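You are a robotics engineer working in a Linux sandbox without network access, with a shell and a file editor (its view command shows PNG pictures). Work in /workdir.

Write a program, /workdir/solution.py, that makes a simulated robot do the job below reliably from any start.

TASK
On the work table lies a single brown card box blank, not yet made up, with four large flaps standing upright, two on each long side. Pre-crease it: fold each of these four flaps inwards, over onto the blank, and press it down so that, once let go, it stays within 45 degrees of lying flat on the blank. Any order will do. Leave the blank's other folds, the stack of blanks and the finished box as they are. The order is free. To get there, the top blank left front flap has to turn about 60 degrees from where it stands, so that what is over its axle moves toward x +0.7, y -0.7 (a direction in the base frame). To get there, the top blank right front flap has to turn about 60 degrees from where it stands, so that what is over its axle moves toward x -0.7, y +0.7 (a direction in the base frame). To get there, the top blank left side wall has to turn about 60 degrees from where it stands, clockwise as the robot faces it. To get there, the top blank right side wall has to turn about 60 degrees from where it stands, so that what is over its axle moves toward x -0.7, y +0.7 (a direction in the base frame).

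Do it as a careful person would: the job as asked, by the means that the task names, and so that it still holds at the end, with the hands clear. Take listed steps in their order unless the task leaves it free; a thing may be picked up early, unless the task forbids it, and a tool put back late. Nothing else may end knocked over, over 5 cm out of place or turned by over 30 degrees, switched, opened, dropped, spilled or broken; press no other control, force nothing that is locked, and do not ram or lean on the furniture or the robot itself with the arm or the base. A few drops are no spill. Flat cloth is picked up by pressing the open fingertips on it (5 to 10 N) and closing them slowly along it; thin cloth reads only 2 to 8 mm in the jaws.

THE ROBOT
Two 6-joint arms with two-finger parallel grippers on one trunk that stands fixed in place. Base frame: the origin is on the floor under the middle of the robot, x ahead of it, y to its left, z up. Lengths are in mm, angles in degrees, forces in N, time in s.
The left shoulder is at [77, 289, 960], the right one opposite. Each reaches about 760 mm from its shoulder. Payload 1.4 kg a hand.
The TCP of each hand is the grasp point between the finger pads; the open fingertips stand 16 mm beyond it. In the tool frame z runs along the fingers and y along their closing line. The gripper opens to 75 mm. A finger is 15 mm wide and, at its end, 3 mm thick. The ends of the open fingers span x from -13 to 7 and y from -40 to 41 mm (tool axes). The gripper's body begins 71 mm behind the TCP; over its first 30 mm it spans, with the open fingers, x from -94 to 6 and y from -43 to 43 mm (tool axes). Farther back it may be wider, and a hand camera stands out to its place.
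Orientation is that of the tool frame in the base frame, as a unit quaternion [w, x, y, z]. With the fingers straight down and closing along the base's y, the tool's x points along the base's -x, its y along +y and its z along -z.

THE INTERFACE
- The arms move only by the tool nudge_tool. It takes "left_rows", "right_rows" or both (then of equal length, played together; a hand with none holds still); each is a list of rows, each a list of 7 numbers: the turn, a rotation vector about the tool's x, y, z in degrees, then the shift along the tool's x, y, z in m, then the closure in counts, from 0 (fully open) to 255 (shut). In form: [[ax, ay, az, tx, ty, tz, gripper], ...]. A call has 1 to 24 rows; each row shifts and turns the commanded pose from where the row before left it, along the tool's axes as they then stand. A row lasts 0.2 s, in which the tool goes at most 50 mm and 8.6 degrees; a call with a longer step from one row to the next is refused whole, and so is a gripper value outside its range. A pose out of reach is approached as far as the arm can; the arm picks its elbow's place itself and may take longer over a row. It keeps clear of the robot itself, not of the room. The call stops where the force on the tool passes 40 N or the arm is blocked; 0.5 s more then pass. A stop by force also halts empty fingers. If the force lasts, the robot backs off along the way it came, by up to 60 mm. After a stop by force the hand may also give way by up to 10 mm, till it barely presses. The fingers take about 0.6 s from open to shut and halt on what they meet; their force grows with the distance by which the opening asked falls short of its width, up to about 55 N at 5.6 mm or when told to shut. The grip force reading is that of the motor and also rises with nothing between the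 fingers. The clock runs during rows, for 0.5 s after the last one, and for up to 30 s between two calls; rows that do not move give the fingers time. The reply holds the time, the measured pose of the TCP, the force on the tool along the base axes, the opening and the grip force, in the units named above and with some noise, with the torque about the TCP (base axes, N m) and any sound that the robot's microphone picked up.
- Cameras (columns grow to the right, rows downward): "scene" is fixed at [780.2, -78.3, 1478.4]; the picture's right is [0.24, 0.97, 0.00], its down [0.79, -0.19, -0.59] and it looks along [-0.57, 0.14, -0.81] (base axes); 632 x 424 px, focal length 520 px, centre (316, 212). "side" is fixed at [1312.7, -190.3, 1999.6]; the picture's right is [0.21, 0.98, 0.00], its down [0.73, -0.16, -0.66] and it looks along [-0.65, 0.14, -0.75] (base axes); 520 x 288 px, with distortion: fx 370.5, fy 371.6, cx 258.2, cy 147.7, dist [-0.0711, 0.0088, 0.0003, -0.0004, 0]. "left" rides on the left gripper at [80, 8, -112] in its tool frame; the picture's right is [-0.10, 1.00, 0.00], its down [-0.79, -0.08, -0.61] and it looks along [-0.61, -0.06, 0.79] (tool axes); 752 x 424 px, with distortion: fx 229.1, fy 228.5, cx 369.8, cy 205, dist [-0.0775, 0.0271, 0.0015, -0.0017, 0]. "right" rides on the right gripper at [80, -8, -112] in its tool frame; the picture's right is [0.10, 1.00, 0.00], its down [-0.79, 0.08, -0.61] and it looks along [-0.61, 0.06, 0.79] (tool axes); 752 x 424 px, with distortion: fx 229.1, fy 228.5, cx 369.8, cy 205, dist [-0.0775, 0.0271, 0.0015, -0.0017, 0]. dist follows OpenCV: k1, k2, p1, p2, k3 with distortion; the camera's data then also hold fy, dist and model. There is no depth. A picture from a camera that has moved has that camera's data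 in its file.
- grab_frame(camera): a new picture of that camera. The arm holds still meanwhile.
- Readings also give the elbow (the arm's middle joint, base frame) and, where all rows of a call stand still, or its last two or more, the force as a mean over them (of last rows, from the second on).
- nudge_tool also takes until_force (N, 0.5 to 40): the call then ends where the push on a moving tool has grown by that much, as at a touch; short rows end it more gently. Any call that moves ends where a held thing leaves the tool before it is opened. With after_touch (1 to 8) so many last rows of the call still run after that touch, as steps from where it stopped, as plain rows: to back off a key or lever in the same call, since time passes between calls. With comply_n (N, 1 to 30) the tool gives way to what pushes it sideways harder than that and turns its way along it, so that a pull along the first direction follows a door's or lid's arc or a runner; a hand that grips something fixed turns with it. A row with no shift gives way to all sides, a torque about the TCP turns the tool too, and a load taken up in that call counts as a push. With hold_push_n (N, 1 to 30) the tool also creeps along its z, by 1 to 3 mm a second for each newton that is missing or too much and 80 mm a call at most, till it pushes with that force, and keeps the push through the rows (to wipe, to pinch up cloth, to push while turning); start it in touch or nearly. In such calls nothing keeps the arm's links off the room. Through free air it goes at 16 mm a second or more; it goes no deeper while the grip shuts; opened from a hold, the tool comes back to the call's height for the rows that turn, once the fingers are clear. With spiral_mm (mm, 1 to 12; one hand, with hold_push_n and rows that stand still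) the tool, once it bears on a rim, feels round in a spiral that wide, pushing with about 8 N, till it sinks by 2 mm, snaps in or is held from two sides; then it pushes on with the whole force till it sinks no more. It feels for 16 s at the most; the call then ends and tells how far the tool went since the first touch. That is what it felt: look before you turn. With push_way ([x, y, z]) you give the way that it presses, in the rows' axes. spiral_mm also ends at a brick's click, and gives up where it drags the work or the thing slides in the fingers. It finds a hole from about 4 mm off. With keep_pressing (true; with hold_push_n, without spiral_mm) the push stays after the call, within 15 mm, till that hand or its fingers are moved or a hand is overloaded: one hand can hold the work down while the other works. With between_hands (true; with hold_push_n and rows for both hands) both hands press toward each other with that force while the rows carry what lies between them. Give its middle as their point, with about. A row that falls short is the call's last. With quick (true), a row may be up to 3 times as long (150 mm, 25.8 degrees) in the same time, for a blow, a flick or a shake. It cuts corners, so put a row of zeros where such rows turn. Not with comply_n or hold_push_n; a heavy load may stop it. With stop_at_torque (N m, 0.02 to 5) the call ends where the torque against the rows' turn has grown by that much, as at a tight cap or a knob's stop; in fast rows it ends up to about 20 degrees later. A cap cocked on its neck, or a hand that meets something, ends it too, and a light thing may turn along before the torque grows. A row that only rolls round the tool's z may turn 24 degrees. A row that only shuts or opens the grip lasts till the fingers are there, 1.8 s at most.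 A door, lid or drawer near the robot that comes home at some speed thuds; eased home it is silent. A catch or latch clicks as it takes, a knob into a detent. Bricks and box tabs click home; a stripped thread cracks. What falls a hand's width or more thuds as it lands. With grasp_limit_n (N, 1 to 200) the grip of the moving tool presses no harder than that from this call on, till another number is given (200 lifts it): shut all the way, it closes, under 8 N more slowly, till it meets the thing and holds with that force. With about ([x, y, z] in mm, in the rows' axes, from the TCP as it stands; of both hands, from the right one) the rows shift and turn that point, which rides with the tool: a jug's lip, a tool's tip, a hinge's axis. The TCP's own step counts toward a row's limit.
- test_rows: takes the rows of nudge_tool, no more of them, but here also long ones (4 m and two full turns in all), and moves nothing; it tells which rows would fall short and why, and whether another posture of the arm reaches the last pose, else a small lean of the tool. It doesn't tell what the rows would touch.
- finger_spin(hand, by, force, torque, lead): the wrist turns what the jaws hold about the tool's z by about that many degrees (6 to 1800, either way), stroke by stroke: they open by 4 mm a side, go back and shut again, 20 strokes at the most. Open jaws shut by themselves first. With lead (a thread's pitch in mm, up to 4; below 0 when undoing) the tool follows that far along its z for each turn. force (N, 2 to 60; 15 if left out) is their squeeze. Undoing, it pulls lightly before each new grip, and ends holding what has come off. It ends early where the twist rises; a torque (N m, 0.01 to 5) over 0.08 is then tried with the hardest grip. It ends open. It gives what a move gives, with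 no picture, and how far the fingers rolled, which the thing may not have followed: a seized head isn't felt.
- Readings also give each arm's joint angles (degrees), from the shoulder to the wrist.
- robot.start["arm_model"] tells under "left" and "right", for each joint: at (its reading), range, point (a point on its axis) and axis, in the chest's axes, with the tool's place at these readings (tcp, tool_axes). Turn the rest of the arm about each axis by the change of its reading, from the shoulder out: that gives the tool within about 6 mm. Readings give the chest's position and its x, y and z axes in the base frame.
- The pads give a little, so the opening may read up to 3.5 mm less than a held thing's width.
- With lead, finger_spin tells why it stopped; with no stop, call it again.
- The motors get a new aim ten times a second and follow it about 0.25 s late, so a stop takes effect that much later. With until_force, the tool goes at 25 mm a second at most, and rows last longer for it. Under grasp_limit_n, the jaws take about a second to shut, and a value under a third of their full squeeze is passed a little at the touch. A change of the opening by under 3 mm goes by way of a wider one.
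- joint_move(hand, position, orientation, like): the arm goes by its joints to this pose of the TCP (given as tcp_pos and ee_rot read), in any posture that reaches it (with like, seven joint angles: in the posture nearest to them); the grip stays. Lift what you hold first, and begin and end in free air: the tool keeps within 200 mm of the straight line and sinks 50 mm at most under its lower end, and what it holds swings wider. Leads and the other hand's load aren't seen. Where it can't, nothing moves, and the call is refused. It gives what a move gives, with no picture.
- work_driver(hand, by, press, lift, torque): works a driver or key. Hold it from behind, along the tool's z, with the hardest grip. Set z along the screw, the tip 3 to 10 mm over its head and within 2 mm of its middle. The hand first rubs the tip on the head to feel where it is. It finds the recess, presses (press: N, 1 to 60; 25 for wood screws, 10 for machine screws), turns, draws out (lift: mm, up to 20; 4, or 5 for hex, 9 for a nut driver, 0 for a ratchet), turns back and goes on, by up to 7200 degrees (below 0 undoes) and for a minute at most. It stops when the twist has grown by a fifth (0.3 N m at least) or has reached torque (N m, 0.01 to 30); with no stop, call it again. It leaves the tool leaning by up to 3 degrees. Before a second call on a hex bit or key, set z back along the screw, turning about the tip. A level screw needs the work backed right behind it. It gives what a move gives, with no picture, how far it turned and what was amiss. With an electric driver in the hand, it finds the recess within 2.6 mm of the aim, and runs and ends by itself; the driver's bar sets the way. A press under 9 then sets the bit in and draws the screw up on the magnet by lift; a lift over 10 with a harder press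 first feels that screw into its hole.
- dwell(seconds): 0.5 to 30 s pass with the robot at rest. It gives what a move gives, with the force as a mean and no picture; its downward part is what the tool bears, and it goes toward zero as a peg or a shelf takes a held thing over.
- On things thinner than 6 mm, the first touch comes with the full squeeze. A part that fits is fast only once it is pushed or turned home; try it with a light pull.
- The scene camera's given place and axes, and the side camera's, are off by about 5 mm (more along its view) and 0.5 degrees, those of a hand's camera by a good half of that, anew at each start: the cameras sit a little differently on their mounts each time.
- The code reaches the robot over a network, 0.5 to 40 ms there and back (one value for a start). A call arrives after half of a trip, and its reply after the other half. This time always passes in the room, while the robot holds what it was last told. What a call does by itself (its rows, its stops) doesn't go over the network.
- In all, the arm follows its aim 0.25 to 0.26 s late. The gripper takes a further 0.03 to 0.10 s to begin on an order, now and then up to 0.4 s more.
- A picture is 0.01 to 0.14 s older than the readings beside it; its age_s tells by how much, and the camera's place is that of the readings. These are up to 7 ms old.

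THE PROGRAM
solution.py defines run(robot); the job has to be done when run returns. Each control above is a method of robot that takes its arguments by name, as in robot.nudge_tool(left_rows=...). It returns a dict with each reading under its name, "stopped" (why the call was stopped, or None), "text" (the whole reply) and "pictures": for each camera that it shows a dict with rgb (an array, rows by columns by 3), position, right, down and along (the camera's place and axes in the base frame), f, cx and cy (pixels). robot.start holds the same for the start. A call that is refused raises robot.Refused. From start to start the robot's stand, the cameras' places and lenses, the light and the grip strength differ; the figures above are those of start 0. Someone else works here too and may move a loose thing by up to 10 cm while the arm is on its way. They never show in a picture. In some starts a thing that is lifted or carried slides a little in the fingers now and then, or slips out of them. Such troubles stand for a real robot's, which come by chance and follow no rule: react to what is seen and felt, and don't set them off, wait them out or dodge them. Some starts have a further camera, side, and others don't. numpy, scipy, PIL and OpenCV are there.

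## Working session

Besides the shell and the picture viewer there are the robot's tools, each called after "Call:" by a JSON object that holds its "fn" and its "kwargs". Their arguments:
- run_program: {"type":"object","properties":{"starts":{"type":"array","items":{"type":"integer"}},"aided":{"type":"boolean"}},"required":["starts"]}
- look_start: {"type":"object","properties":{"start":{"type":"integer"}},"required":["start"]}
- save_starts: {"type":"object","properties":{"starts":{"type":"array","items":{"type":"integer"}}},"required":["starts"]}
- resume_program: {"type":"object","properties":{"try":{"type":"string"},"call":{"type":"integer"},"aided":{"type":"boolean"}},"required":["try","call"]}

Start 0 reads:
t: 0.0
left_tcp_pos: [313.8, 112.4, 996.7]
left_ee_rot: [0.001, 0.001, 1.0, -0.003]
left_contact_force: [0.3, 0.7, 0.9]
left_wrist_torque: [-0.03, -0.01, -0.02]
left_opening: 75.1
left_grasp_force: 0.0
left_joint angles: [32.1, 17.6, 0.0, 80.4, 81.8, 89.8, 32.0]
left_elbow: [144.2, 245.7, 1208.8]
right_tcp_pos: [355.3, -170.5, 920.5]
right_ee_rot: [-0.001, 0.0, 1.0, 0.004]
right_contact_force: [-0.3, 0.1, 0.9]
right_wrist_torque: [-0.02, 0.01, 0.01]
right_opening: 74.8
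right_grasp_force: 0.0
right_joint angles: [20.7, 21.1, 0.0, 93.1, 65.8, 89.6, 20.7]
right_elbow: [169.3, -257.1, 1206.7]
chest position: [0.1, 0.1, 960.1]
chest axes: [[1.0, 0.0, 0.0], [0.0, 1.0, 0.0], [0.0, 0.0, 1.0]]
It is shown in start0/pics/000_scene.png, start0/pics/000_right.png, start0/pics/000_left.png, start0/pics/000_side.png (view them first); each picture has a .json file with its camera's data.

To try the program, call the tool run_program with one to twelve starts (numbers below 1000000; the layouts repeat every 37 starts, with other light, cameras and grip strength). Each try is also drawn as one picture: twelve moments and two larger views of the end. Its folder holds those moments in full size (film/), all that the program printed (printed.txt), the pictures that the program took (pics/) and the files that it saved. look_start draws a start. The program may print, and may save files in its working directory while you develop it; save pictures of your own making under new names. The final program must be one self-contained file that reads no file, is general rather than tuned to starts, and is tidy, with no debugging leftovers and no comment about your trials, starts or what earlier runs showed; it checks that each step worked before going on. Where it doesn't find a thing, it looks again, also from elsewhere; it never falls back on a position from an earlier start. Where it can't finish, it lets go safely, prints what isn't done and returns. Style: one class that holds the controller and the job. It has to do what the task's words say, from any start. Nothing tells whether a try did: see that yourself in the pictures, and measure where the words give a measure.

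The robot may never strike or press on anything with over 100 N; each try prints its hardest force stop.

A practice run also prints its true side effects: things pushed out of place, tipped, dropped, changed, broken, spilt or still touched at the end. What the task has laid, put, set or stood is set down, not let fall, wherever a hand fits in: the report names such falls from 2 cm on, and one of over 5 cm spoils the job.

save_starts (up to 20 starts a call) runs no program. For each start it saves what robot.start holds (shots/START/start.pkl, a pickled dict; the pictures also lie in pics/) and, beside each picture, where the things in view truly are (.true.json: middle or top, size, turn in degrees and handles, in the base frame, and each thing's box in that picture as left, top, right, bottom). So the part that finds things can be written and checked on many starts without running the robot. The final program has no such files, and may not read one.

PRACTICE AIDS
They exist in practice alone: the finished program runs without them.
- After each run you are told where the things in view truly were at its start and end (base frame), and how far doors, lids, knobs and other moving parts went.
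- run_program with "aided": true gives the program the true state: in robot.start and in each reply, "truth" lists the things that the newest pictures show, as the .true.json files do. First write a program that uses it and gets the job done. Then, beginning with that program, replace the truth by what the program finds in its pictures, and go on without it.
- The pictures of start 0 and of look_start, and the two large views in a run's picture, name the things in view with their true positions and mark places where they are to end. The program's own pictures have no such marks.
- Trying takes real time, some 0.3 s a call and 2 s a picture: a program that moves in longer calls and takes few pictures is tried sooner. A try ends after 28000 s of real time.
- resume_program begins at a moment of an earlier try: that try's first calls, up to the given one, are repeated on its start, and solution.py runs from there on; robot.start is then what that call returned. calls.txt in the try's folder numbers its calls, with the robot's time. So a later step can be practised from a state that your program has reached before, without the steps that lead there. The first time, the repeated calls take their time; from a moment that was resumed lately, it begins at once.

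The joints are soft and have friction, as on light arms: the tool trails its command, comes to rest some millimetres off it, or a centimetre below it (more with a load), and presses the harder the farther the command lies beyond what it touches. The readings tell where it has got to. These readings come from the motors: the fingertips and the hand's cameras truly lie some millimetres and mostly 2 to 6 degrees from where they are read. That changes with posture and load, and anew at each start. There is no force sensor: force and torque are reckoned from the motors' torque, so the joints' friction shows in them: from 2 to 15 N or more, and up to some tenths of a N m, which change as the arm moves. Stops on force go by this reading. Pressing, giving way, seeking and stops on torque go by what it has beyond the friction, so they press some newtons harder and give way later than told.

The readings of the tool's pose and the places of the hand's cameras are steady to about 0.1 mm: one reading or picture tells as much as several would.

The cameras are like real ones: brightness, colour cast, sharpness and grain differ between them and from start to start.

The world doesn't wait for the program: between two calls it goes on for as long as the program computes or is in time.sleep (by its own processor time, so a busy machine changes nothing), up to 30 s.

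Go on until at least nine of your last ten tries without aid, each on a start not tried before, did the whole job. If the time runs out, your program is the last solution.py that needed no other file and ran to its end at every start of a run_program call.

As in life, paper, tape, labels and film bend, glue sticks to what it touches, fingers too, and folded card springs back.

```bash
cd /workdir; ls -la . start0 start0/pics; cat start0/pics/*.json; nproc; python3 -V; pip list 2>/dev/null
```

```text
.:
total 16
drwxr-xr-x  4 agent agent 4096 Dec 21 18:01 .
drwxr-xr-x 22 root  root  4096 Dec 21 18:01 ..
drwxr-xr-x  2 agent agent 4096 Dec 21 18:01 pics
drwxr-xr-x  3 agent agent 4096 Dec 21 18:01 start0

start0:
total 12
drwxr-xr-x 3 agent agent 4096 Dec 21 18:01 .
drwxr-xr-x 4 agent agent 4096 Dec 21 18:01 ..
drwxr-xr-x 2 agent agent 4096 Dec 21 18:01 pics

start0/pics:
total 1332
drwxr-xr-x 2 agent agent   4096 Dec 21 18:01 .
drwxr-xr-x 3 agent agent   4096 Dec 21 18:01 ..
-rw-r--r-- 1 agent agent    273 Jan  1  1970 000_left.json
-rw-r--r-- 1 agent agent 363689 Jan  1  1970 000_left.png
-rw-r--r-- 1 agent agent    275 Jan  1  1970 000_right.json
-rw-r--r-- 1 agent agent 395180 Jan  1  1970 000_right.png
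-rw-r--r-- 1 agent agent    195 Jan  1  1970 000_scene.json
-rw-r--r-- 1 agent agent 355256 Jan  1  1970 000_scene.png
-rw-r--r-- 1 agent agent    276 Jan  1  1970 000_side.json
-rw-r--r-- 1 agent agent 220639 Jan  1  1970 000_side.png
{"position": [233.0, 121.7, 1107.9], "right": [0.0997, 0.995, -0.005], "down": [0.7863, -0.0758, 0.6133], "along": [0.6098, -0.065, -0.7898], "f": 229.1, "cx": 369.8, "cy": 205.0, "fy": 228.5, "dist": [-0.0775, 0.0271, 0.0015, -0.0017, 0], "model": "radial", "age_s": 0.03}{"position": [275.9, -179.7, 1031.9], "right": [-0.0972, 0.9953, 0.0071], "down": [0.7884, 0.0726, 0.6108], "along": [0.6074, 0.065, -0.7917], "f": 229.1, "cx": 369.8, "cy": 205.0, "fy": 228.5, "dist": [-0.0775, 0.0271, 0.0015, -0.0017, 0], "model": "radial", "age_s": 0.035}{"position": [780.2, -78.3, 1478.4], "right": [0.2361, 0.9717, 0.0], "down": [0.7857, -0.1909, -0.5885], "along": [-0.5718, 0.1389, -0.8085], "f": 520.2, "cx": 316.0, "cy": 212.0, "age_s": 0.083}{"position": [1312.7, -190.3, 1999.6], "right": [0.2125, 0.9772, 0.0], "down": [0.7329, -0.1594, -0.6614], "along": [-0.6463, 0.1406, -0.7501], "f": 370.5, "cx": 258.2, "cy": 147.7, "fy": 371.6, "dist": [-0.0711, 0.0088, 0.0003, -0.0004, 0], "model": "radial", "age_s": 0.101}2
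Python 3.13.15
```

View /workdir/start0/pics/000_scene.png

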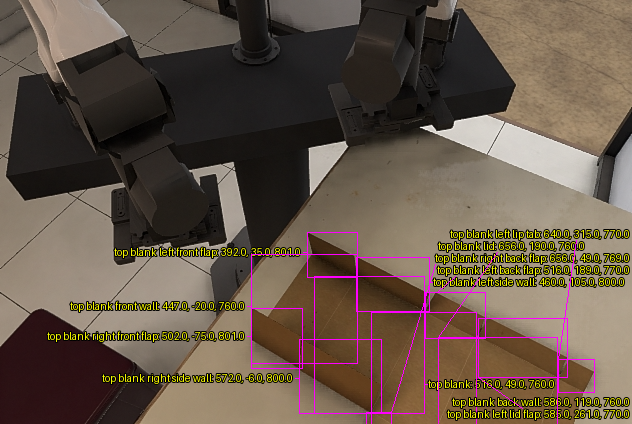

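View /workdir/start0/pics/000_right.png

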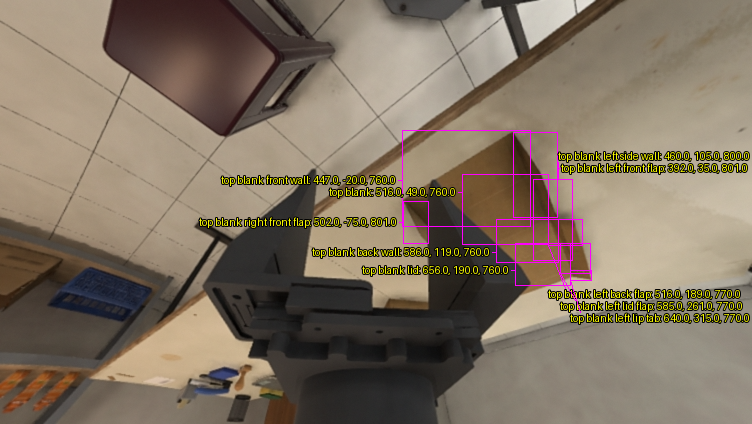

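View /workdir/start0/pics/000_left.png

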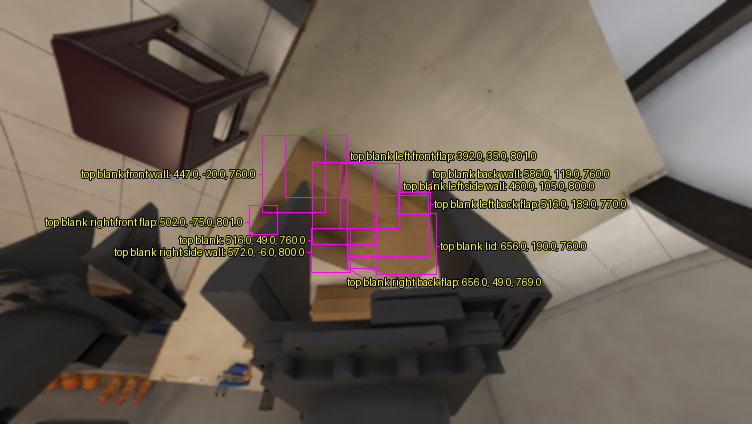

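View /workdir/start0/pics/000_side.png

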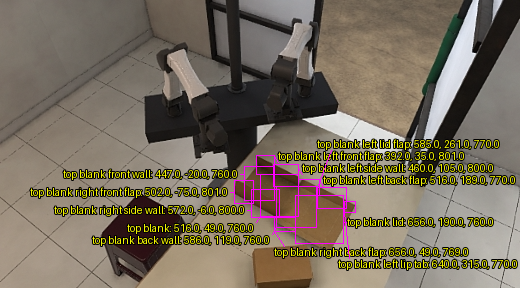

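Call:
{"fn": "save_starts", "kwargs": {"starts": [0,1,2,3,4,5,6,7,8,9,10,11,12,13,14,15,16,17,18,19]}}

```text
shots/0: start.pkl, pics/000_scene.true.json, pics/000_right.true.json, pics/000_left.true.json, pics/000_side.true.json
shots/1: start.pkl, pics/000_scene.true.json, pics/000_right.true.json, pics/000_left.true.json, pics/000_side.true.json
shots/2: start.pkl, pics/000_scene.true.json, pics/000_right.true.json, pics/000_left.true.json, pics/000_side.true.json
shots/3: start.pkl, pics/000_scene.true.json, pics/000_right.true.json, pics/000_left.true.json, pics/000_side.true.json
shots/4: start.pkl, pics/000_scene.true.json, pics/000_right.true.json, pics/000_left.true.json, pics/000_side.true.json
shots/5: start.pkl, pics/000_scene.true.json, pics/000_right.true.json, pics/000_left.true.json, pics/000_side.true.json
shots/6: start.pkl, pics/000_scene.true.json, pics/000_right.true.json, pics/000_left.true.json, pics/000_side.true.json
shots/7: start.pkl, pics/000_scene.true.json, pics/000_right.true.json, pics/000_left.true.json, pics/000_side.true.json
shots/8: start.pkl, pics/000_scene.true.json, pics/000_right.true.json, pics/000_left.true.json, pics/000_side.true.json
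shots/9: start.pkl, pics/000_scene.true.json, pics/000_right.true.json, pics/000_left.true.json, pics/000_side.true.json
shots/10: start.pkl, pics/000_scene.true.json, pics/000_right.true.json, pics/000_left.true.json, pics/000_side.true.json
shots/11: start.pkl, pics/000_scene.true.json, pics/000_right.true.json, pics/000_left.true.json, pics/000_side.true.json
shots/12: start.pkl, pics/000_scene.true.json, pics/000_right.true.json, pics/000_left.true.json, pics/000_side.true.json
shots/13: start.pkl, pics/000_scene.true.json, pics/000_right.true.json, pics/000_left.true.json, pics/000_side.true.json
shots/14: start.pkl, pics/000_scene.true.json, pics/000_right.true.json, pics/000_left.true.json, pics/000_side.true.json
shots/15: start.pkl, pics/000_scene.true.json, pics/000_right.true.json, pics/000_left.true.json, pics/000_side.true.json
shots/16: start.pkl, pics/000_scene.true.json, pics/000_right.true.json, pics/000_left.true.json, pics/000_side.true.json
shots/17: start.pkl, pics/000_scene.true.json, pics/000_right.true.json, pics/000_left.true.json, pics/000_side.true.json
shots/18: start.pkl, pics/000_scene.true.json, pics/000_right.true.json, pics/000_left.true.json, pics/000_side.true.json
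shots/19: start.pkl, pics/000_scene.true.json, pics/000_right.true.json, pics/000_left.true.json, pics/000_side.true.json
```

```bash
cd /workdir; ls -R shots | head -50; ls pics | head; python3 -c "import numpy, scipy, cv2, PIL; print(numpy.__version__, scipy.__version__, cv2.__version__)"; python3 -c "import matplotlib"; free -g
```

```text
shots:
0
1
10
11
12
13
14
15
16
17
18
19
2
3
4
5
6
7
8
9

shots/0:
pics
start.pkl

shots/0/pics:
000_left.json
000_left.png
000_left.true.json
000_right.json
000_right.png
000_right.true.json
000_scene.json
000_scene.png
000_scene.true.json
000_side.json
000_side.png
000_side.true.json

shots/1:
pics
start.pkl

shots/1/pics:
000_left.json
000_left.png
000_left.true.json
000_right.json
000_right.png
2.3.5 1.16.1 4.12.0
               total        used        free      shared  buff/cache   available
Mem:               3           0           3           0           0           3
Swap:              0           0           0Traceback (most recent call last):
  File "<string>", line 1, in <module>
    import matplotlib
ModuleNotFoundError: No module named 'matplotlib'
```

```bash
cd /workdir; cat shots/0/pics/000_side.true.json; echo; python3 -c "
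import pickle
s=pickle.load(open('shots/0/start.pkl','rb'))
for k,v in s.items():
    if k=='pictures':
        for c,p in v.items(): print(c,{a:(b.shape if hasattr(b,'shape') and b.ndim>1 else b) for a,b in p.items()})
    else: print(k,repr(v))
"
```

```text
{"time_s": 0.0, "things": [{"name": "top blank left front flap", "centre": [392.0, 35.0, 801.0], "handles": [[388.0, 39.0, 772.0]], "moves": "turns", "axis": [0.71, 0.71, 0.0], "pivot": [387.0, 40.0, 760.0], "now": 99.8, "shut_open": [90.0, 0.0], "box": [256, 155, 274, 174]}, {"name": "top blank right front flap", "centre": [502.0, -75.0, 801.0], "handles": [[505.0, -78.0, 772.0]], "moves": "turns", "axis": [-0.71, -0.71, 0.0], "pivot": [507.0, -80.0, 760.0], "now": 99.8, "shut_open": [90.0, 0.0], "box": [234, 180, 253, 203]}, {"name": "top blank left side wall", "centre": [460.0, 105.0, 800.0], "handles": [[457.0, 109.0, 772.0]], "moves": "turns", "axis": [0.71, 0.71, 0.0], "pivot": [455.0, 110.0, 760.0], "now": 99.9, "shut_open": [90.0, 0.0], "box": [273, 164, 298, 186]}, {"name": "top blank right side wall", "centre": [572.0, -6.0, 800.0], "handles": [[576.0, -10.0, 772.0]], "moves": "turns", "axis": [-0.71, -0.71, 0.0], "pivot": [577.0, -11.0, 760.0], "now": 99.9, "shut_open": [90.0, 0.0], "box": [251, 189, 279, 217]}, {"name": "top blank front wall", "centre": [447.0, -20.0, 760.0], "handles": [[467.0, 1.0, 760.0]], "moves": "turns", "axis": [-0.71, 0.71, 0.0], "pivot": [476.0, 9.0, 760.0], "now": 0.0, "shut_open": [90.0, 0.0], "box": [244, 166, 274, 200]}, {"name": "top blank left back flap", "centre": [516.0, 189.0, 770.0], "handles": [[519.0, 186.0, 767.0]], "moves": "turns", "axis": [0.71, 0.71, 0.0], "pivot": [526.0, 179.0, 760.0], "now": 35.9, "shut_open": [90.0, 0.0], "box": [298, 179, 319, 195]}, {"name":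 "top blank", "centre": [516.0, 49.0, 760.0], "size": [171.0, 113.0, 1.0], "yaw": -45.0, "tilt": 0, "foot_top_z": [760.0, 761.0], "box": [260, 174, 298, 216]}, {"name": "top blank back wall", "centre": [586.0, 119.0, 760.0], "handles": [[565.0, 98.0, 760.0]], "moves": "turns", "axis": [0.71, -0.71, 0.0], "pivot": [557.0, 90.0, 760.0], "now": -0.0, "shut_open": [90.0, 0.0], "box": [276, 186, 316, 227]}, {"name": "top blank left lid flap", "centre": [585.0, 261.0, 770.0], "handles": [[586.0, 258.0, 768.0]], "moves": "turns", "axis": [0.71, 0.71, 0.0], "pivot": [593.0, 252.0, 760.0], "now": 37.8, "shut_open": [90.0, 0.0], "box": [317, 187, 346, 208]}, {"name": "top blank right back flap", "centre": [656.0, 49.0, 769.0], "handles": [[653.0, 51.0, 766.0]], "moves": "turns", "axis": [-0.71, -0.71, 0.0], "pivot": [645.0, 59.0, 760.0], "now": 28.9, "shut_open": [90.0, 0.0], "box": [274, 217, 295, 231]}, {"name": "top blank lid", "centre": [656.0, 190.0, 760.0], "handles": [[624.0, 157.0, 760.0]], "moves": "turns", "axis": [0.71, -0.71, 0.0], "pivot": [615.0, 149.0, 760.0], "now": -0.0, "shut_open": [90.0, 0.0], "box": [295, 195, 343, 243]}, {"name": "top blank left lip tab", "centre": [640.0, 315.0, 770.0], "handles": [[642.0, 312.0, 767.0]], "moves": "turns", "axis": [0.71, 0.71, 0.0], "pivot": [648.0, 305.0, 760.0], "now": 36.2, "shut_open": [90.0, 0.0], "box": [344, 201, 355, 212]}]}
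stopped None
text 't: 0.0\nleft_tcp_pos: [313.8, 112.4, 996.7]\nleft_ee_rot: [0.001, 0.001, 1.0, -0.003]\nleft_contact_force: [0.3, 0.7, 0.9]\nleft_wrist_torque: [-0.03, -0.01, -0.02]\nleft_opening: 75.1\nleft_grasp_force: 0.0\nleft_joint angles: [32.1, 17.6, 0.0, 80.4, 81.8, 89.8, 32.0]\nleft_elbow: [144.2, 245.7, 1208.8]\nright_tcp_pos: [355.3, -170.5, 920.5]\nright_ee_rot: [-0.001, 0.0, 1.0, 0.004]\nright_contact_force: [-0.3, 0.1, 0.9]\nright_wrist_torque: [-0.02, 0.01, 0.01]\nright_opening: 74.8\nright_grasp_force: 0.0\nright_joint angles: [20.7, 21.1, 0.0, 93.1, 65.8, 89.6, 20.7]\nright_elbow: [169.3, -257.1, 1206.7]\nchest position: [0.1, 0.1, 960.1]\nchest axes: [[1.0, 0.0, 0.0], [0.0, 1.0, 0.0], [0.0, 0.0, 1.0]]'
t 0.0
left_tcp_pos [313.8, 112.4, 996.7]
left_ee_rot [0.001, 0.001, 1.0, -0.003]
left_contact_force [0.3, 0.7, 0.9]
left_wrist_torque [-0.03, -0.01, -0.02]
left_opening 75.1
left_grasp_force 0.0
left_joint angles [32.1, 17.6, 0.0, 80.4, 81.8, 89.8, 32.0]
left_elbow [144.2, 245.7, 1208.8]
right_tcp_pos [355.3, -170.5, 920.5]
right_ee_rot [-0.001, 0.0, 1.0, 0.004]
right_contact_force [-0.3, 0.1, 0.9]
right_wrist_torque [-0.02, 0.01, 0.01]
right_opening 74.8
right_grasp_force 0.0
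right_joint angles [20.7, 21.1, 0.0, 93.1, 65.8, 89.6, 20.7]
right_elbow [169.3, -257.1, 1206.7]
chest position [0.1, 0.1, 960.1]
chest axes [[1.0, 0.0, 0.0], [0.0, 1.0, 0.0], [0.0, 0.0, 1.0]]
scene {'position': array([ 780.2,  -78.3, 1478.4]), 'right': array([0.2361, 0.9717, 0.    ]), 'down': array([ 0.7857, -0.1909, -0.5885]), 'along': array([-0.5718,  0.1389, -0.8085]), 'f': 520.2, 'cx': 316.0, 'cy': 212.0, 'age_s': 0.083, 'rgb': (424, 632, 3)}
right {'position': array([ 275.9, -179.7, 1031.9]), 'right': array([-0.0972,  0.9953,  0.0071]), 'down': array([0.7884, 0.0726, 0.6108]), 'along': array([ 0.6074,  0.065 , -0.7917]), 'f': 229.1, 'cx': 369.8, 'cy': 205.0, 'fy': 228.5, 'dist': array([-0.0775,  0.0271,  0.0015, -0.0017,  0.    ]), 'model': 'radial', 'age_s': 0.035, 'rgb': (424, 752, 3)}
left {'position': array([ 233. ,  121.7, 1107.9]), 'right': array([ 0.0997,  0.995 , -0.005 ]), 'down': array([ 0.7863, -0.0758,  0.6133]), 'along': array([ 0.6098, -0.065 , -0.7898]), 'f': 229.1, 'cx': 369.8, 'cy': 205.0, 'fy': 228.5, 'dist': array([-0.0775,  0.0271,  0.0015, -0.0017,  0.    ]), 'model': 'radial', 'age_s': 0.03, 'rgb': (424, 752, 3)}
side {'position': array([1312.7, -190.3, 1999.6]), 'right': array([0.2125, 0.9772, 0.    ]), 'down': array([ 0.7329, -0.1594, -0.6614]), 'along': array([-0.6463,  0.1406, -0.7501]), 'f': 370.5, 'cx': 258.2, 'cy': 147.7, 'fy': 371.6, 'dist': array([-0.0711,  0.0088,  0.0003, -0.0004,  0.    ]), 'model': 'radial', 'age_s': 0.101, 'rgb': (288, 520, 3)}
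arm_model {'left': {'at': [32.09, 17.58, 0.0, 80.42, 81.75, 89.75, 32.02], 'range': [[-148.0, 173.0], [-88.0, 118.0], [0.0, 0.0], [2.0, 175.0], [-88.0, 88.0], [2.0, 178.0], [-118.0, 118.0]], 'point': [[60.0, 300.0, -40.9], [76.9, 289.4, 0.0], [76.9, 289.4, 0.0], [144.5, 247.0, 251.7], [357.1, 113.7, 277.0], [390.8, 92.5, 203.2], [357.4, 113.3, 167.7]], 'axis': [[0.0, 0.0, -1.0], [0.5313, 0.8472, 0.0], [0.0, 0.0, 0.0], [0.5313, 0.8472, 0.0], [0.5313, 0.8472, 0.0], [0.8472, -0.5313, 0.0044], [-0.0014, 0.006, 1.0]], 'slides': [False, False, False, False, False, False, False], 'tcp': [313.6, 112.6, 36.6], 'tool_axes': [[-1.0, 0.0012, -0.0014], [0.0012, 1.0, -0.006], [0.0014, -0.006, -1.0]]}, 'right': {'at': [20.73, 21.07, 0.0, 93.07, 65.84, 89.63, 20.7], 'range': [[-148.0, 173.0], [-88.0, 118.0], [0.0, 0.0], [2.0, 175.0], [-88.0, 88.0], [2.0, 178.0], [-118.0, 118.0]], 'point': [[60.0, -300.0, -40.9], [78.7, -292.9, 0.0], [78.7, -292.9, 0.0], [167.4, -259.3, 246.4], [399.5, -171.5, 200.9], [436.5, -157.5, 126.9], [399.5, -171.3, 91.6]], 'axis': [[0.0, 0.0, 1.0], [-0.354, 0.9352, 0.0], [0.0, 0.0, 0.0], [-0.354, 0.9352, 0.0], [-0.354, 0.9352, 0.0], [-0.9352, -0.354, -0.0003], [-0.002, 0.0062, -1.0]], 'slides': [False, False, False, False, False, False, False], 'tcp': [355.2, -170.5, -39.3], 'tool_axes': [[-1.0, -0.0005, 0.002], [-0.0005, 1.0, 0.0062], [-0.002, 0.0062, -1.0]]}}
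```

Call:
{"fn": "save_starts", "kwargs": {"starts": [20,21,22,23,24,25,26,27,28,29,30,31,32,33,34,35,36]}}

```text
shots/20: start.pkl, pics/000_scene.true.json, pics/000_right.true.json, pics/000_left.true.json, pics/000_side.true.json
shots/21: start.pkl, pics/000_scene.true.json, pics/000_right.true.json, pics/000_left.true.json, pics/000_side.true.json
shots/22: start.pkl, pics/000_scene.true.json, pics/000_right.true.json, pics/000_left.true.json, pics/000_side.true.json
shots/23: start.pkl, pics/000_scene.true.json, pics/000_right.true.json, pics/000_left.true.json, pics/000_side.true.json
shots/24: start.pkl, pics/000_scene.true.json, pics/000_right.true.json, pics/000_left.true.json, pics/000_side.true.json
shots/25: start.pkl, pics/000_scene.true.json, pics/000_right.true.json, pics/000_left.true.json, pics/000_side.true.json
shots/26: start.pkl, pics/000_scene.true.json, pics/000_right.true.json, pics/000_left.true.json, pics/000_side.true.json
shots/27: start.pkl, pics/000_scene.true.json, pics/000_right.true.json, pics/000_left.true.json, pics/000_side.true.json
shots/28: start.pkl, pics/000_scene.true.json, pics/000_right.true.json, pics/000_left.true.json, pics/000_side.true.json
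shots/29: start.pkl, pics/000_scene.true.json, pics/000_right.true.json, pics/000_left.true.json, pics/000_side.true.json
shots/30: start.pkl, pics/000_scene.true.json, pics/000_right.true.json, pics/000_left.true.json, pics/000_side.true.json
shots/31: start.pkl, pics/000_scene.true.json, pics/000_right.true.json, pics/000_left.true.json, pics/000_side.true.json
shots/32: start.pkl, pics/000_scene.true.json, pics/000_right.true.json, pics/000_left.true.json, pics/000_side.true.json
shots/33: start.pkl, pics/000_scene.true.json, pics/000_right.true.json, pics/000_left.true.json, pics/000_side.true.json
shots/34: start.pkl, pics/000_scene.true.json, pics/000_right.true.json, pics/000_left.true.json, pics/000_side.true.json
shots/35: start.pkl, pics/000_scene.true.json, pics/000_right.true.json, pics/000_left.true.json, pics/000_side.true.json
shots/36: start.pkl, pics/000_scene.true.json, pics/000_right.true.json, pics/000_left.true.json, pics/000_side.true.json
```

```bash
cd /workdir; mkdir -p dev; cat > dev/summ.py <<'E'
import pickle, json, glob, numpy as np
from PIL import Image, ImageDraw
for i in range(37):
    s=pickle.load(open(f'shots/{i}/start.pkl','rb'))
    T={}
    for f in glob.glob(f'shots/{i}/pics/*.true.json'):
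        for t in json.load(open(f))['things']: T[t['name']]=t
    b=T.get('top blank')
    print(i, b and (b['centre'],b['size'],b['yaw']), [ (T[n]['now'] if n in T else None) for n in ['top blank left front flap','top blank right front flap','top blank left side wall','top blank right side wall','top blank left back flap','top blank right back flap']], list(s['pictures']), s['left_tcp_pos'], s['right_tcp_pos'],[n for n in T if not n.startswith('top blank')], s['chest position'])
for cam,(w,h) in dict(scene=(474,318),side=(520,288)).items():
  for part in range(0,37,12):
    M=Image.new('RGB',(w*4,h*3))
    for k,i in enumerate(range(part,min(37,part+12))):
        s=pickle.load(open(f'shots/{i}/start.pkl','rb'))
        if cam not in s['pictures']: continue
        im=Image.fromarray(s['pictures'][cam]['rgb']).resize((w,h))
        ImageDraw.Draw(im).text((3,3),str(i),fill=(255,255,0))
        M.paste(im,((k%4)*w,(k//4)*h))
    M.save(f'dev/m_{cam}_{part}.png')
E
python3 dev/summ.py
```

```text
0 ([516.0, 49.0, 760.0], [171.0, 113.0, 1.0], -45.0) [99.8, 99.8, 99.9, 99.9, 35.9, 28.9] ['scene', 'right', 'left', 'side'] [313.8, 112.4, 996.7] [355.3, -170.5, 920.5] [] [0.1, 0.1, 960.1]
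1 ([445.0, 120.0, 760.0], [171.0, 113.0, 1.0], -45.0) [99.8, 99.8, 99.9, 99.9, 35.9, 28.9] ['scene', 'right', 'left', 'side'] [289.7, 163.4, 1009.9] [268.4, -31.5, 920.6] [] [-0.1, 0.0, 959.9]
2 ([481.0, 85.0, 760.0], [171.0, 113.0, 1.0], -45.0) [99.8, 99.8, 99.9, 99.9, 35.9, 28.9] ['scene', 'right', 'left', 'side'] [355.3, 173.6, 953.4] [266.9, -63.8, 977.7] ['kraft box lid lip'] [-0.1, -0.2, 959.9]
3 ([516.0, 50.0, 760.0], [171.0, 113.0, 1.0], -45.0) [99.8, 99.8, 99.9, 99.9, 35.9, 28.9] ['scene', 'right', 'left', 'side'] [345.7, 193.0, 953.8] [298.9, -146.3, 1015.9] [] [0.1, 0.0, 960.0]
4 ([445.0, 120.0, 760.0], [171.0, 113.0, 1.0], -45.0) [99.8, 99.8, 99.9, 99.9, 35.9, 28.9] ['scene', 'right', 'left', 'side'] [404.8, 241.2, 921.1] [319.7, -96.8, 955.5] ['kraft box lid lip'] [-0.2, 0.1, 959.9]
5 ([481.0, 85.0, 760.0], [171.0, 113.0, 1.0], -45.0) [99.8, 99.8, 99.9, 99.9, 35.9, 28.9] ['scene', 'right', 'left', 'side'] [412.9, 285.0, 920.8] [326.6, -70.4, 920.9] ['kraft box lid lip'] [0.1, -0.0, 960.0]
6 ([516.0, 49.0, 760.0], [171.0, 113.0, 1.0], -45.0) [99.8, 99.8, 99.9, 99.9, 35.9, 28.9] ['scene', 'right', 'left', 'side'] [300.0, 149.1, 970.3] [349.3, -179.3, 952.3] [] [0.1, -0.1, 960.0]
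7 ([446.0, 120.0, 760.0], [171.0, 113.0, 1.0], -45.0) [99.8, 99.8, 99.9, 99.9, 35.9, 28.9] ['scene', 'right', 'left', 'side'] [353.9, 276.0, 951.2] [271.6, -29.4, 920.5] ['kraft box lid lip'] [0.1, -0.0, 960.0]
8 ([481.0, 85.0, 760.0], [171.0, 113.0, 1.0], -45.0) [99.8, 99.8, 99.9, 99.9, 35.9, 28.9] ['scene', 'right', 'left', 'side'] [344.4, 195.4, 943.5] [254.7, -98.2, 1004.5] ['kraft box lid lip'] [0.2, -0.1, 960.0]
9 ([516.0, 49.0, 760.0], [171.0, 113.0, 1.0], -45.0) [99.8, 99.8, 99.9, 99.9, 35.9, 28.9] ['scene', 'right', 'left', 'side'] [305.6, 135.5, 984.3] [298.7, -149.2, 986.8] [] [-0.0, 0.0, 960.1]
10 ([445.0, 120.0, 760.0], [171.0, 113.0, 1.0], -45.0) [99.8, 99.8, 99.9, 99.9, 35.9, 28.9] ['scene', 'right', 'left', 'side'] [318.8, 233.3, 981.2] [267.3, -49.1, 977.3] ['kraft box lid lip'] [0.2, -0.1, 960.1]
11 ([481.0, 85.0, 760.0], [171.0, 113.0, 1.0], -45.0) [99.8, 99.8, 99.9, 99.9, 35.9, 28.9] ['scene', 'right', 'left', 'side'] [294.5, 155.7, 979.7] [324.0, -77.8, 947.9] ['kraft box lid lip'] [0.1, -0.1, 959.9]
12 ([516.0, 50.0, 760.0], [171.0, 113.0, 1.0], -45.0) [99.8, 99.8, 99.9, 99.9, 35.9, 28.9] ['scene', 'right', 'left', 'side'] [299.6, 144.5, 989.9] [310.8, -119.5, 974.9] [] [0.2, 0.0, 959.9]
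13 ([446.0, 120.0, 760.0], [171.0, 113.0, 1.0], -45.0) [99.8, 99.8, 99.9, 99.9, 35.9, 28.9] ['scene', 'right', 'left', 'side'] [320.0, 275.0, 969.2] [329.5, -56.8, 920.9] ['kraft box right lip tab', 'kraft box lid lip'] [0.1, 0.1, 959.9]
14 ([481.0, 85.0, 760.0], [171.0, 113.0, 1.0], -45.0) [99.8, 99.8, 99.9, 99.9, 35.9, 28.9] ['scene', 'right', 'left', 'side'] [285.2, 176.4, 1000.4] [313.1, -113.3, 958.8] [] [0.0, 0.1, 960.0]
15 ([445.0, 120.0, 760.0], [171.0, 113.0, 1.0], -45.0) [99.8, 99.8, 99.9, 99.9, 35.9, 28.9] ['scene', 'right', 'left', 'side'] [336.9, 204.3, 964.3] [265.6, -59.7, 964.6] ['kraft box lid lip'] [-0.1, 0.1, 960.0]
16 ([481.0, 85.0, 760.0], [171.0, 113.0, 1.0], -45.0) [99.8, 99.8, 99.9, 99.9, 35.9, 28.9] ['scene', 'right', 'left', 'side'] [302.8, 140.6, 992.5] [256.0, -93.9, 1017.1] [] [0.1, 0.2, 960.1]
17 ([446.0, 120.0, 760.0], [171.0, 113.0, 1.0], -45.0) [99.8, 99.8, 99.9, 99.9, 35.9, 28.9] ['scene', 'right', 'left', 'side'] [346.6, 291.9, 919.4] [271.5, -29.3, 966.1] ['kraft box lid lip'] [0.0, -0.1, 960.0]
18 ([481.0, 85.0, 760.0], [171.0, 113.0, 1.0], -45.0) [99.8, 99.8, 99.9, 99.9, 35.9, 28.9] ['scene', 'right', 'left', 'side'] [289.5, 165.5, 1013.2] [318.4, -95.0, 921.3] ['kraft box lid lip'] [0.0, 0.0, 960.0]
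19 ([446.0, 120.0, 760.0], [171.0, 113.0, 1.0], -45.0) [99.8, 99.8, 99.9, 99.9, 35.9, 28.9] ['scene', 'right', 'left', 'side'] [289.0, 168.7, 1004.1] [330.1, -47.3, 920.1] ['kraft box lid lip', 'kraft box front wall', 'kraft box right lid flap'] [0.0, -0.0, 960.0]
20 ([481.0, 85.0, 760.0], [171.0, 113.0, 1.0], -45.0) [99.8, 99.8, 99.9, 99.9, 35.9, 28.9] ['scene', 'right', 'left', 'side'] [333.9, 212.7, 973.2] [372.5, -130.3, 921.1] ['kraft box lid lip', 'kraft box front wall'] [-0.0, 0.0, 960.0]
21 ([446.0, 120.0, 760.0], [171.0, 113.0, 1.0], -45.0) [99.8, 99.8, 99.9, 99.9, 35.9, 28.9] ['scene', 'right', 'left', 'side'] [338.7, 205.6, 977.1] [271.9, -29.1, 921.0] ['kraft box lid lip', 'kraft box left lip tab'] [0.1, 0.0, 959.9]
22 ([481.0, 85.0, 760.0], [171.0, 113.0, 1.0], -45.0) [99.8, 99.8, 99.9, 99.9, 35.9, 28.9] ['scene', 'right', 'left', 'side'] [339.2, 202.8, 972.1] [309.8, -122.5, 1006.5] [] [0.1, 0.1, 959.9]
23 ([446.0, 120.0, 760.0], [171.0, 113.0, 1.0], -45.0) [99.8, 99.8, 99.9, 99.9, 35.9, 28.9] ['scene', 'right', 'left', 'side'] [332.2, 212.6, 972.1] [330.3, -53.6, 920.8] ['kraft box lid lip', 'kraft box front wall'] [0.1, -0.1, 960.0]
24 ([481.0, 85.0, 760.0], [171.0, 113.0, 1.0], -45.0) [99.8, 99.8, 99.9, 99.9, 35.9, 28.9] ['scene', 'right', 'left', 'side'] [325.0, 226.4, 920.4] [324.9, -77.0, 921.1] ['kraft box lid lip'] [0.2, -0.0, 959.9]
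25 ([445.0, 120.0, 760.0], [171.0, 113.0, 1.0], -45.0) [99.8, 99.8, 99.9, 99.9, 35.9, 28.9] ['scene', 'right', 'left', 'side'] [302.5, 254.8, 974.4] [326.4, -64.6, 921.1] ['kraft box lid lip', 'kraft box front wall'] [0.1, -0.0, 960.0]
26 ([481.0, 85.0, 760.0], [171.0, 113.0, 1.0], -45.0) [99.8, 99.8, 99.9, 99.9, 35.9, 28.9] ['scene', 'right', 'left', 'side'] [356.7, 168.2, 921.4] [260.7, -77.9, 1001.4] ['kraft box lid lip'] [0.0, 0.0, 959.9]
27 ([481.0, 85.0, 760.0], [171.0, 113.0, 1.0], -45.0) [99.8, 99.8, 99.9, 99.9, 35.9, 28.9] ['scene', 'right', 'left', 'side'] [400.2, 190.0, 921.0] [266.0, -57.5, 964.2] ['kraft box lid lip'] [-0.0, -0.1, 960.2]
28 ([481.0, 85.0, 760.0], [171.0, 113.0, 1.0], -45.0) [99.8, 99.8, 99.9, 99.9, 35.9, 28.9] ['scene', 'right', 'left', 'side'] [411.4, 266.0, 920.9] [265.5, -57.3, 951.4] ['kraft box lid lip'] [-0.0, 0.1, 959.9]
29 ([481.0, 85.0, 760.0], [171.0, 113.0, 1.0], -45.0) [99.8, 99.8, 99.9, 99.9, 35.9, 28.9] ['scene', 'right', 'left', 'side'] [334.0, 212.0, 949.2] [315.8, -107.1, 948.9] [] [-0.0, -0.1, 960.1]
30 ([481.0, 85.0, 760.0], [171.0, 113.0, 1.0], -45.0) [99.8, 99.8, 99.9, 99.9, 35.9, 28.9] ['scene', 'right', 'left', 'side'] [335.6, 210.2, 959.1] [366.6, -145.3, 921.0] ['kraft box lid lip', 'kraft box front wall'] [0.0, 0.0, 960.0]
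31 ([481.0, 85.0, 760.0], [171.0, 113.0, 1.0], -45.0) [99.8, 99.8, 99.9, 99.9, 35.9, 28.9] ['scene', 'right', 'left', 'side'] [347.5, 186.8, 958.5] [265.3, -58.8, 999.2] ['kraft box lid lip'] [0.2, -0.0, 960.1]
32 ([481.0, 85.0, 760.0], [171.0, 113.0, 1.0], -45.0) [99.8, 99.8, 99.9, 99.9, 35.9, 28.9] ['scene', 'right', 'left', 'side'] [278.6, 183.0, 1021.0] [322.1, -81.8, 920.7] ['kraft box lid lip'] [0.1, -0.1, 960.1]
33 ([481.0, 85.0, 760.0], [171.0, 113.0, 1.0], -45.0) [99.8, 99.8, 99.9, 99.9, 35.9, 28.9] ['scene', 'right', 'left', 'side'] [289.3, 168.3, 988.0] [312.5, -116.0, 951.7] [] [-0.0, 0.1, 960.1]
34 ([481.0, 85.0, 760.0], [171.0, 113.0, 1.0], -45.0) [99.8, 99.8, 99.9, 99.9, 35.9, 28.9] ['scene', 'right', 'left', 'side'] [299.9, 144.2, 1016.6] [263.3, -69.3, 982.2] [] [-0.0, -0.1, 960.1]
35 ([481.0, 85.0, 760.0], [171.0, 113.0, 1.0], -45.0) [99.8, 99.8, 99.9, 99.9, 35.9, 28.9] ['scene', 'right', 'left', 'side'] [294.4, 156.7, 983.2] [320.6, -88.5, 921.0] ['kraft box lid lip'] [0.1, -0.0, 959.8]
36 ([481.0, 85.0, 760.0], [171.0, 113.0, 1.0], -45.0) [99.8, 99.8, 99.9, 99.9, 35.9, 28.9] ['scene', 'right', 'left', 'side'] [296.4, 151.9, 987.2] [321.6, -87.1, 921.0] ['kraft box lid lip'] [0.1, -0.0, 960.1]
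```

View /workdir/dev/m_scene_0.png

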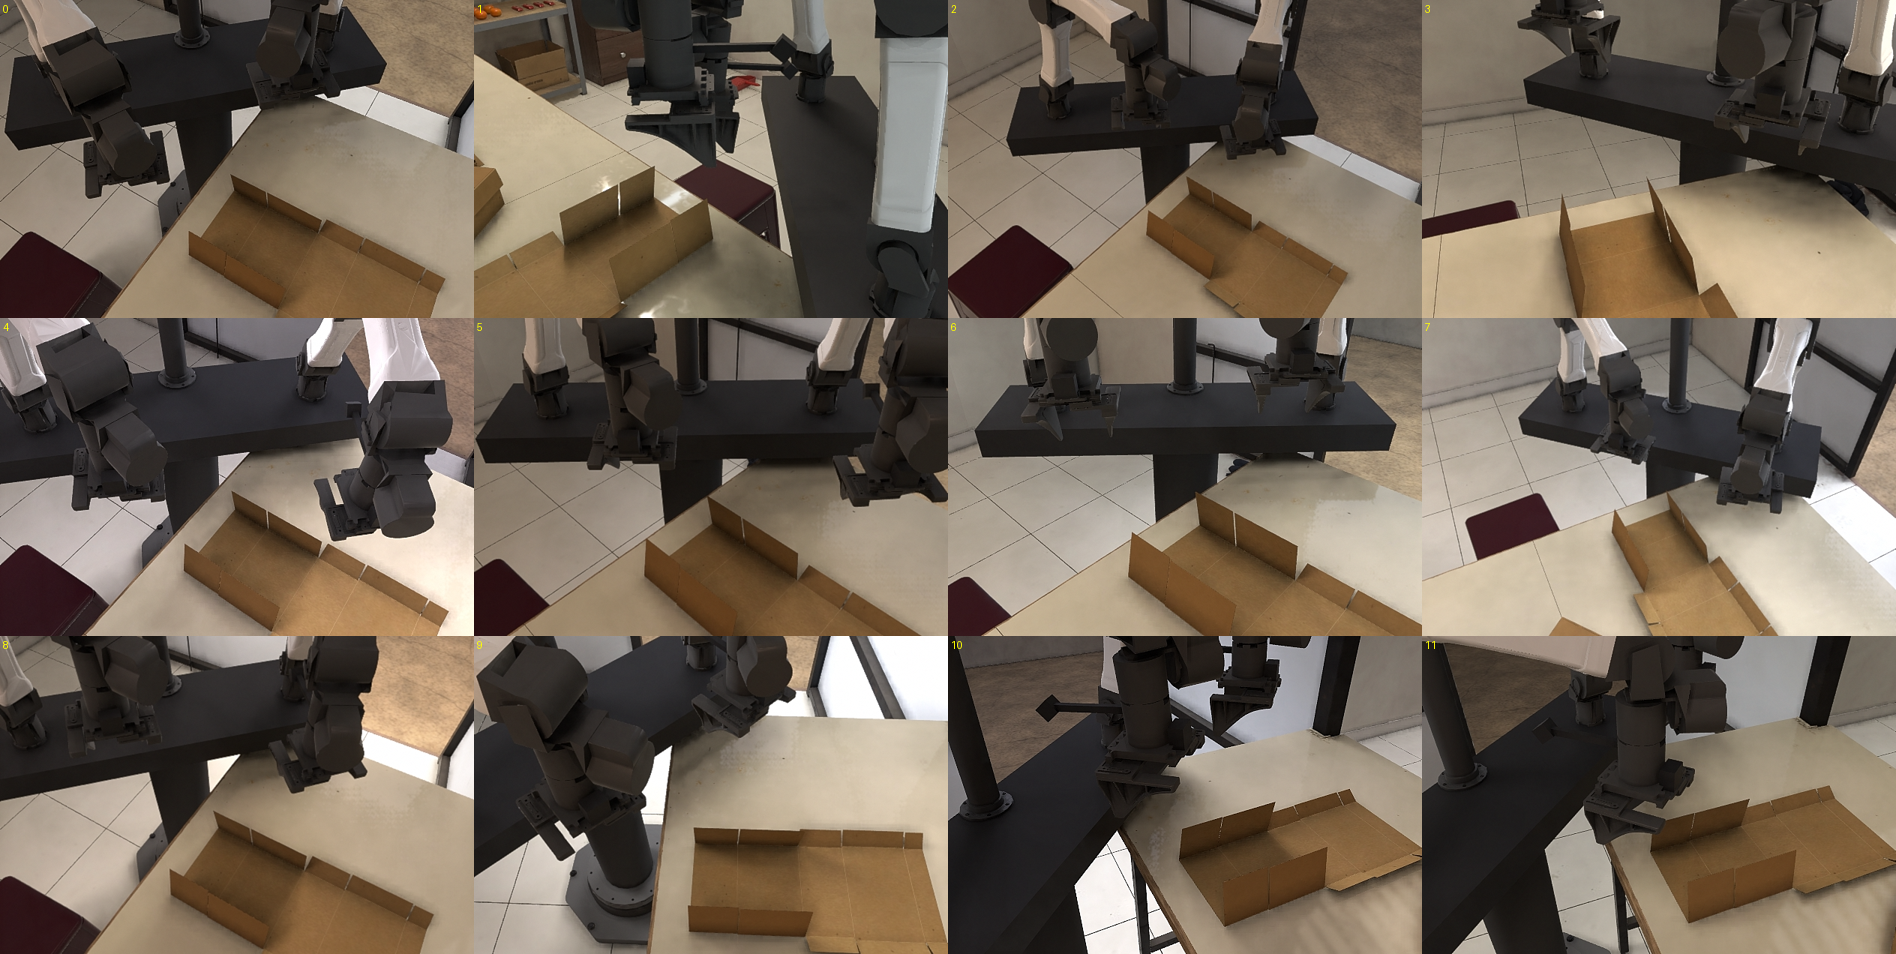

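View /workdir/dev/m_side_0.png

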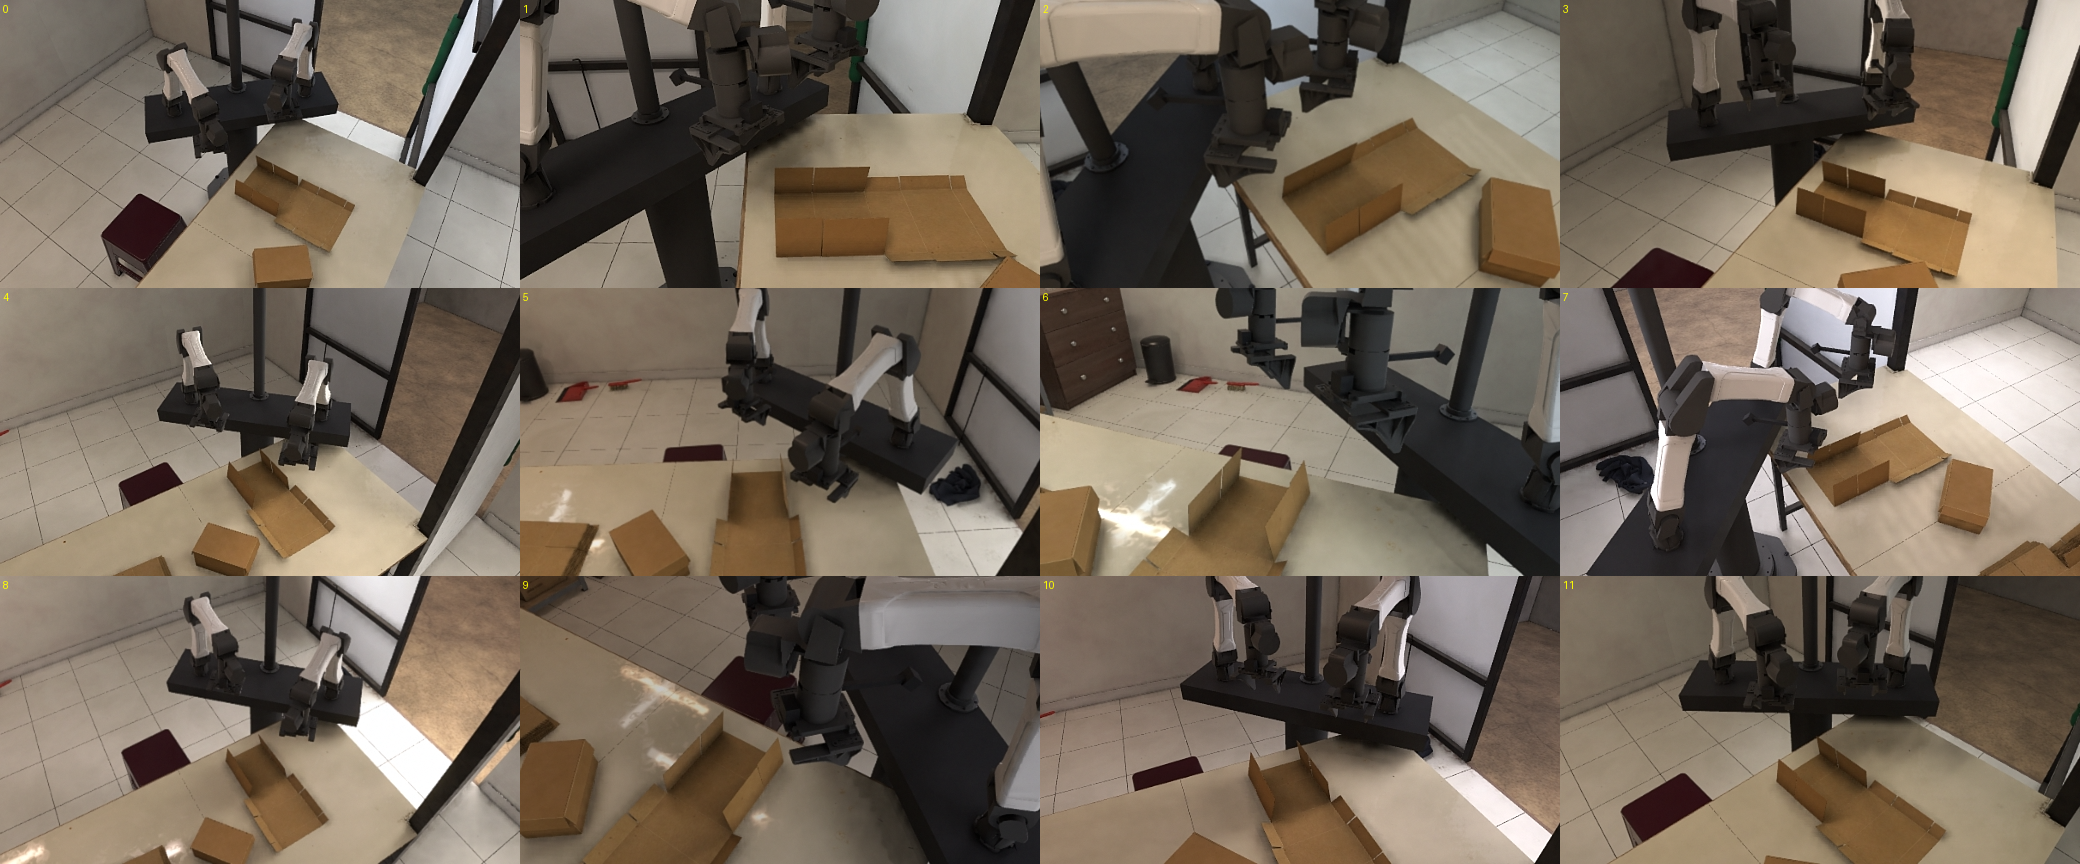

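```bash
cd /workdir; python3 -c "
from PIL import Image
import pickle
M=Image.new('RGB',(1896,1272+0))
def g(i,c): return Image.fromarray(pickle.load(open(f'shots/{i}/start.pkl','rb'))['pictures'][c]['rgb'])
M.paste(g(1,'scene').resize((948,636),Image.LANCZOS),(0,0))
M.paste(g(10,'scene').resize((948,636),Image.LANCZOS),(948,0))
M.paste(g(1,'side').resize((948,525),Image.LANCZOS),(0,636))
M.paste(g(9,'scene').resize((948,636),Image.LANCZOS),(948,636))
M.save('dev/a.png')
M=Image.new('RGB',(1504,1272))
for k,i in enumerate([1,4,10]):
  M.paste(g(i,'left'),(0,424*k));M.paste(g(i,'right'),(752,424*k))
M.save('dev/b.png')
"
python3 - <<'E'
import json,glob,numpy as np
T={}
for i in [1,4,7,10,13,15,17,19,21,23,25]:
  for f in glob.glob(f'/workdir/shots/{i}/pics/*.true.json'):
    for t in json.load(open(f))['things']: T[t['name']]=t
c=np.array([445.5,120,760]);u=np.array([1,1,0])/2**.5;v=np.array([-1,1,0])/2**.5
R=np.array([u,v,[0,0,1]])
for n,t in T.items():
    print(n,(R@(t['centre']-c)).round(1),'piv',(R@(t['pivot']-c)).round(1) if 'pivot' in t else t,t.get('now'),t.get('shut_open'))
E
```

```text
top blank left front flap [-97.9  78.1  41. ] piv [-97.9  85.2   0. ] 99.8 [90.0, 0.0]
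top blank right front flap [-97.9 -77.4  41. ] piv [-97.9 -84.5   0. ] 99.8 [90.0, 0.0]
top blank left side wall [ 0.4 78.8 40. ] piv [ 0.4 85.9  0. ] 99.9 [90.0, 0.0]
top blank right side wall [ -0.4 -78.8  40. ] piv [  0.4 -85.2   0. ] 99.9 [90.0, 0.0]
top blank front wall [-97.9   0.4   0. ] piv [-56.9   0.4   0. ] 0.0 [90.0, 0.0]
top blank [-0.4  0.4  0. ] piv {'name': 'top blank', 'centre': [445.0, 120.0, 760.0], 'size': [171.0, 113.0, 1.0], 'yaw': -45.0, 'tilt': 0, 'foot_top_z': [760.0, 761.0], 'box': [256, 179, 334, 232]} None None
top blank left back flap [99.3 98.6 10. ] piv [98.6 85.2  0. ] 35.9 [90.0, 0.0]
top blank back wall [98.6  0.4  0. ] piv [57.6  0.4  0. ] -0.0 [90.0, 0.0]
top blank left lid flap [198.3 101.5  10. ] piv [197.6  89.4   0. ] 37.8 [90.0, 0.0]
top blank right back flap [ 99.3 -99.3   9. ] piv [ 98.6 -84.5   0. ] 28.9 [90.0, 0.0]
top blank lid [199.1   0.4   0. ] piv [141.1   0.4   0. ] -0.0 [90.0, 0.0]
top blank left lip tab [275.4 100.8  10. ] piv [274.7  87.3   0. ] 36.2 [90.0, 0.0]
top blank right lid flap [ 198.3 -102.2    8. ] piv [197.6 -88.7   0. ] 27.9 [90.0, 0.0]
top blank lid lip [274.    0.4   0. ] piv [257.    0.4   0. ] 0.0 [90.0, 0.0]
top blank right lip tab [ 274.7 -100.8    9. ] piv [274.  -87.3   0. ] 30.9 [90.0, 0.0]
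kraft box lid lip [ 148.1 -216.    64. ] piv [ 150.3 -218.1   82. ] 79.0 [90.0, 0.0]
kraft box right lip tab [  88.  -281.8   61. ] piv [  78.8 -269.8   64. ] 90.0 [90.0, 0.0]
kraft box front wall [ 151.7 -221.    41. ] piv [ 151.7 -221.     0. ] 90.3 [90.0, 0.0]
kraft box right lid flap [ 112.1 -321.4   67. ] piv [ 115.6 -319.3   83. ] 77.0 [90.0, 0.0]
kraft box left lip tab [ 226.6 -175.7   61. ] piv [ 216.7 -163.    64. ] 90.0 [90.0, 0.0]
```

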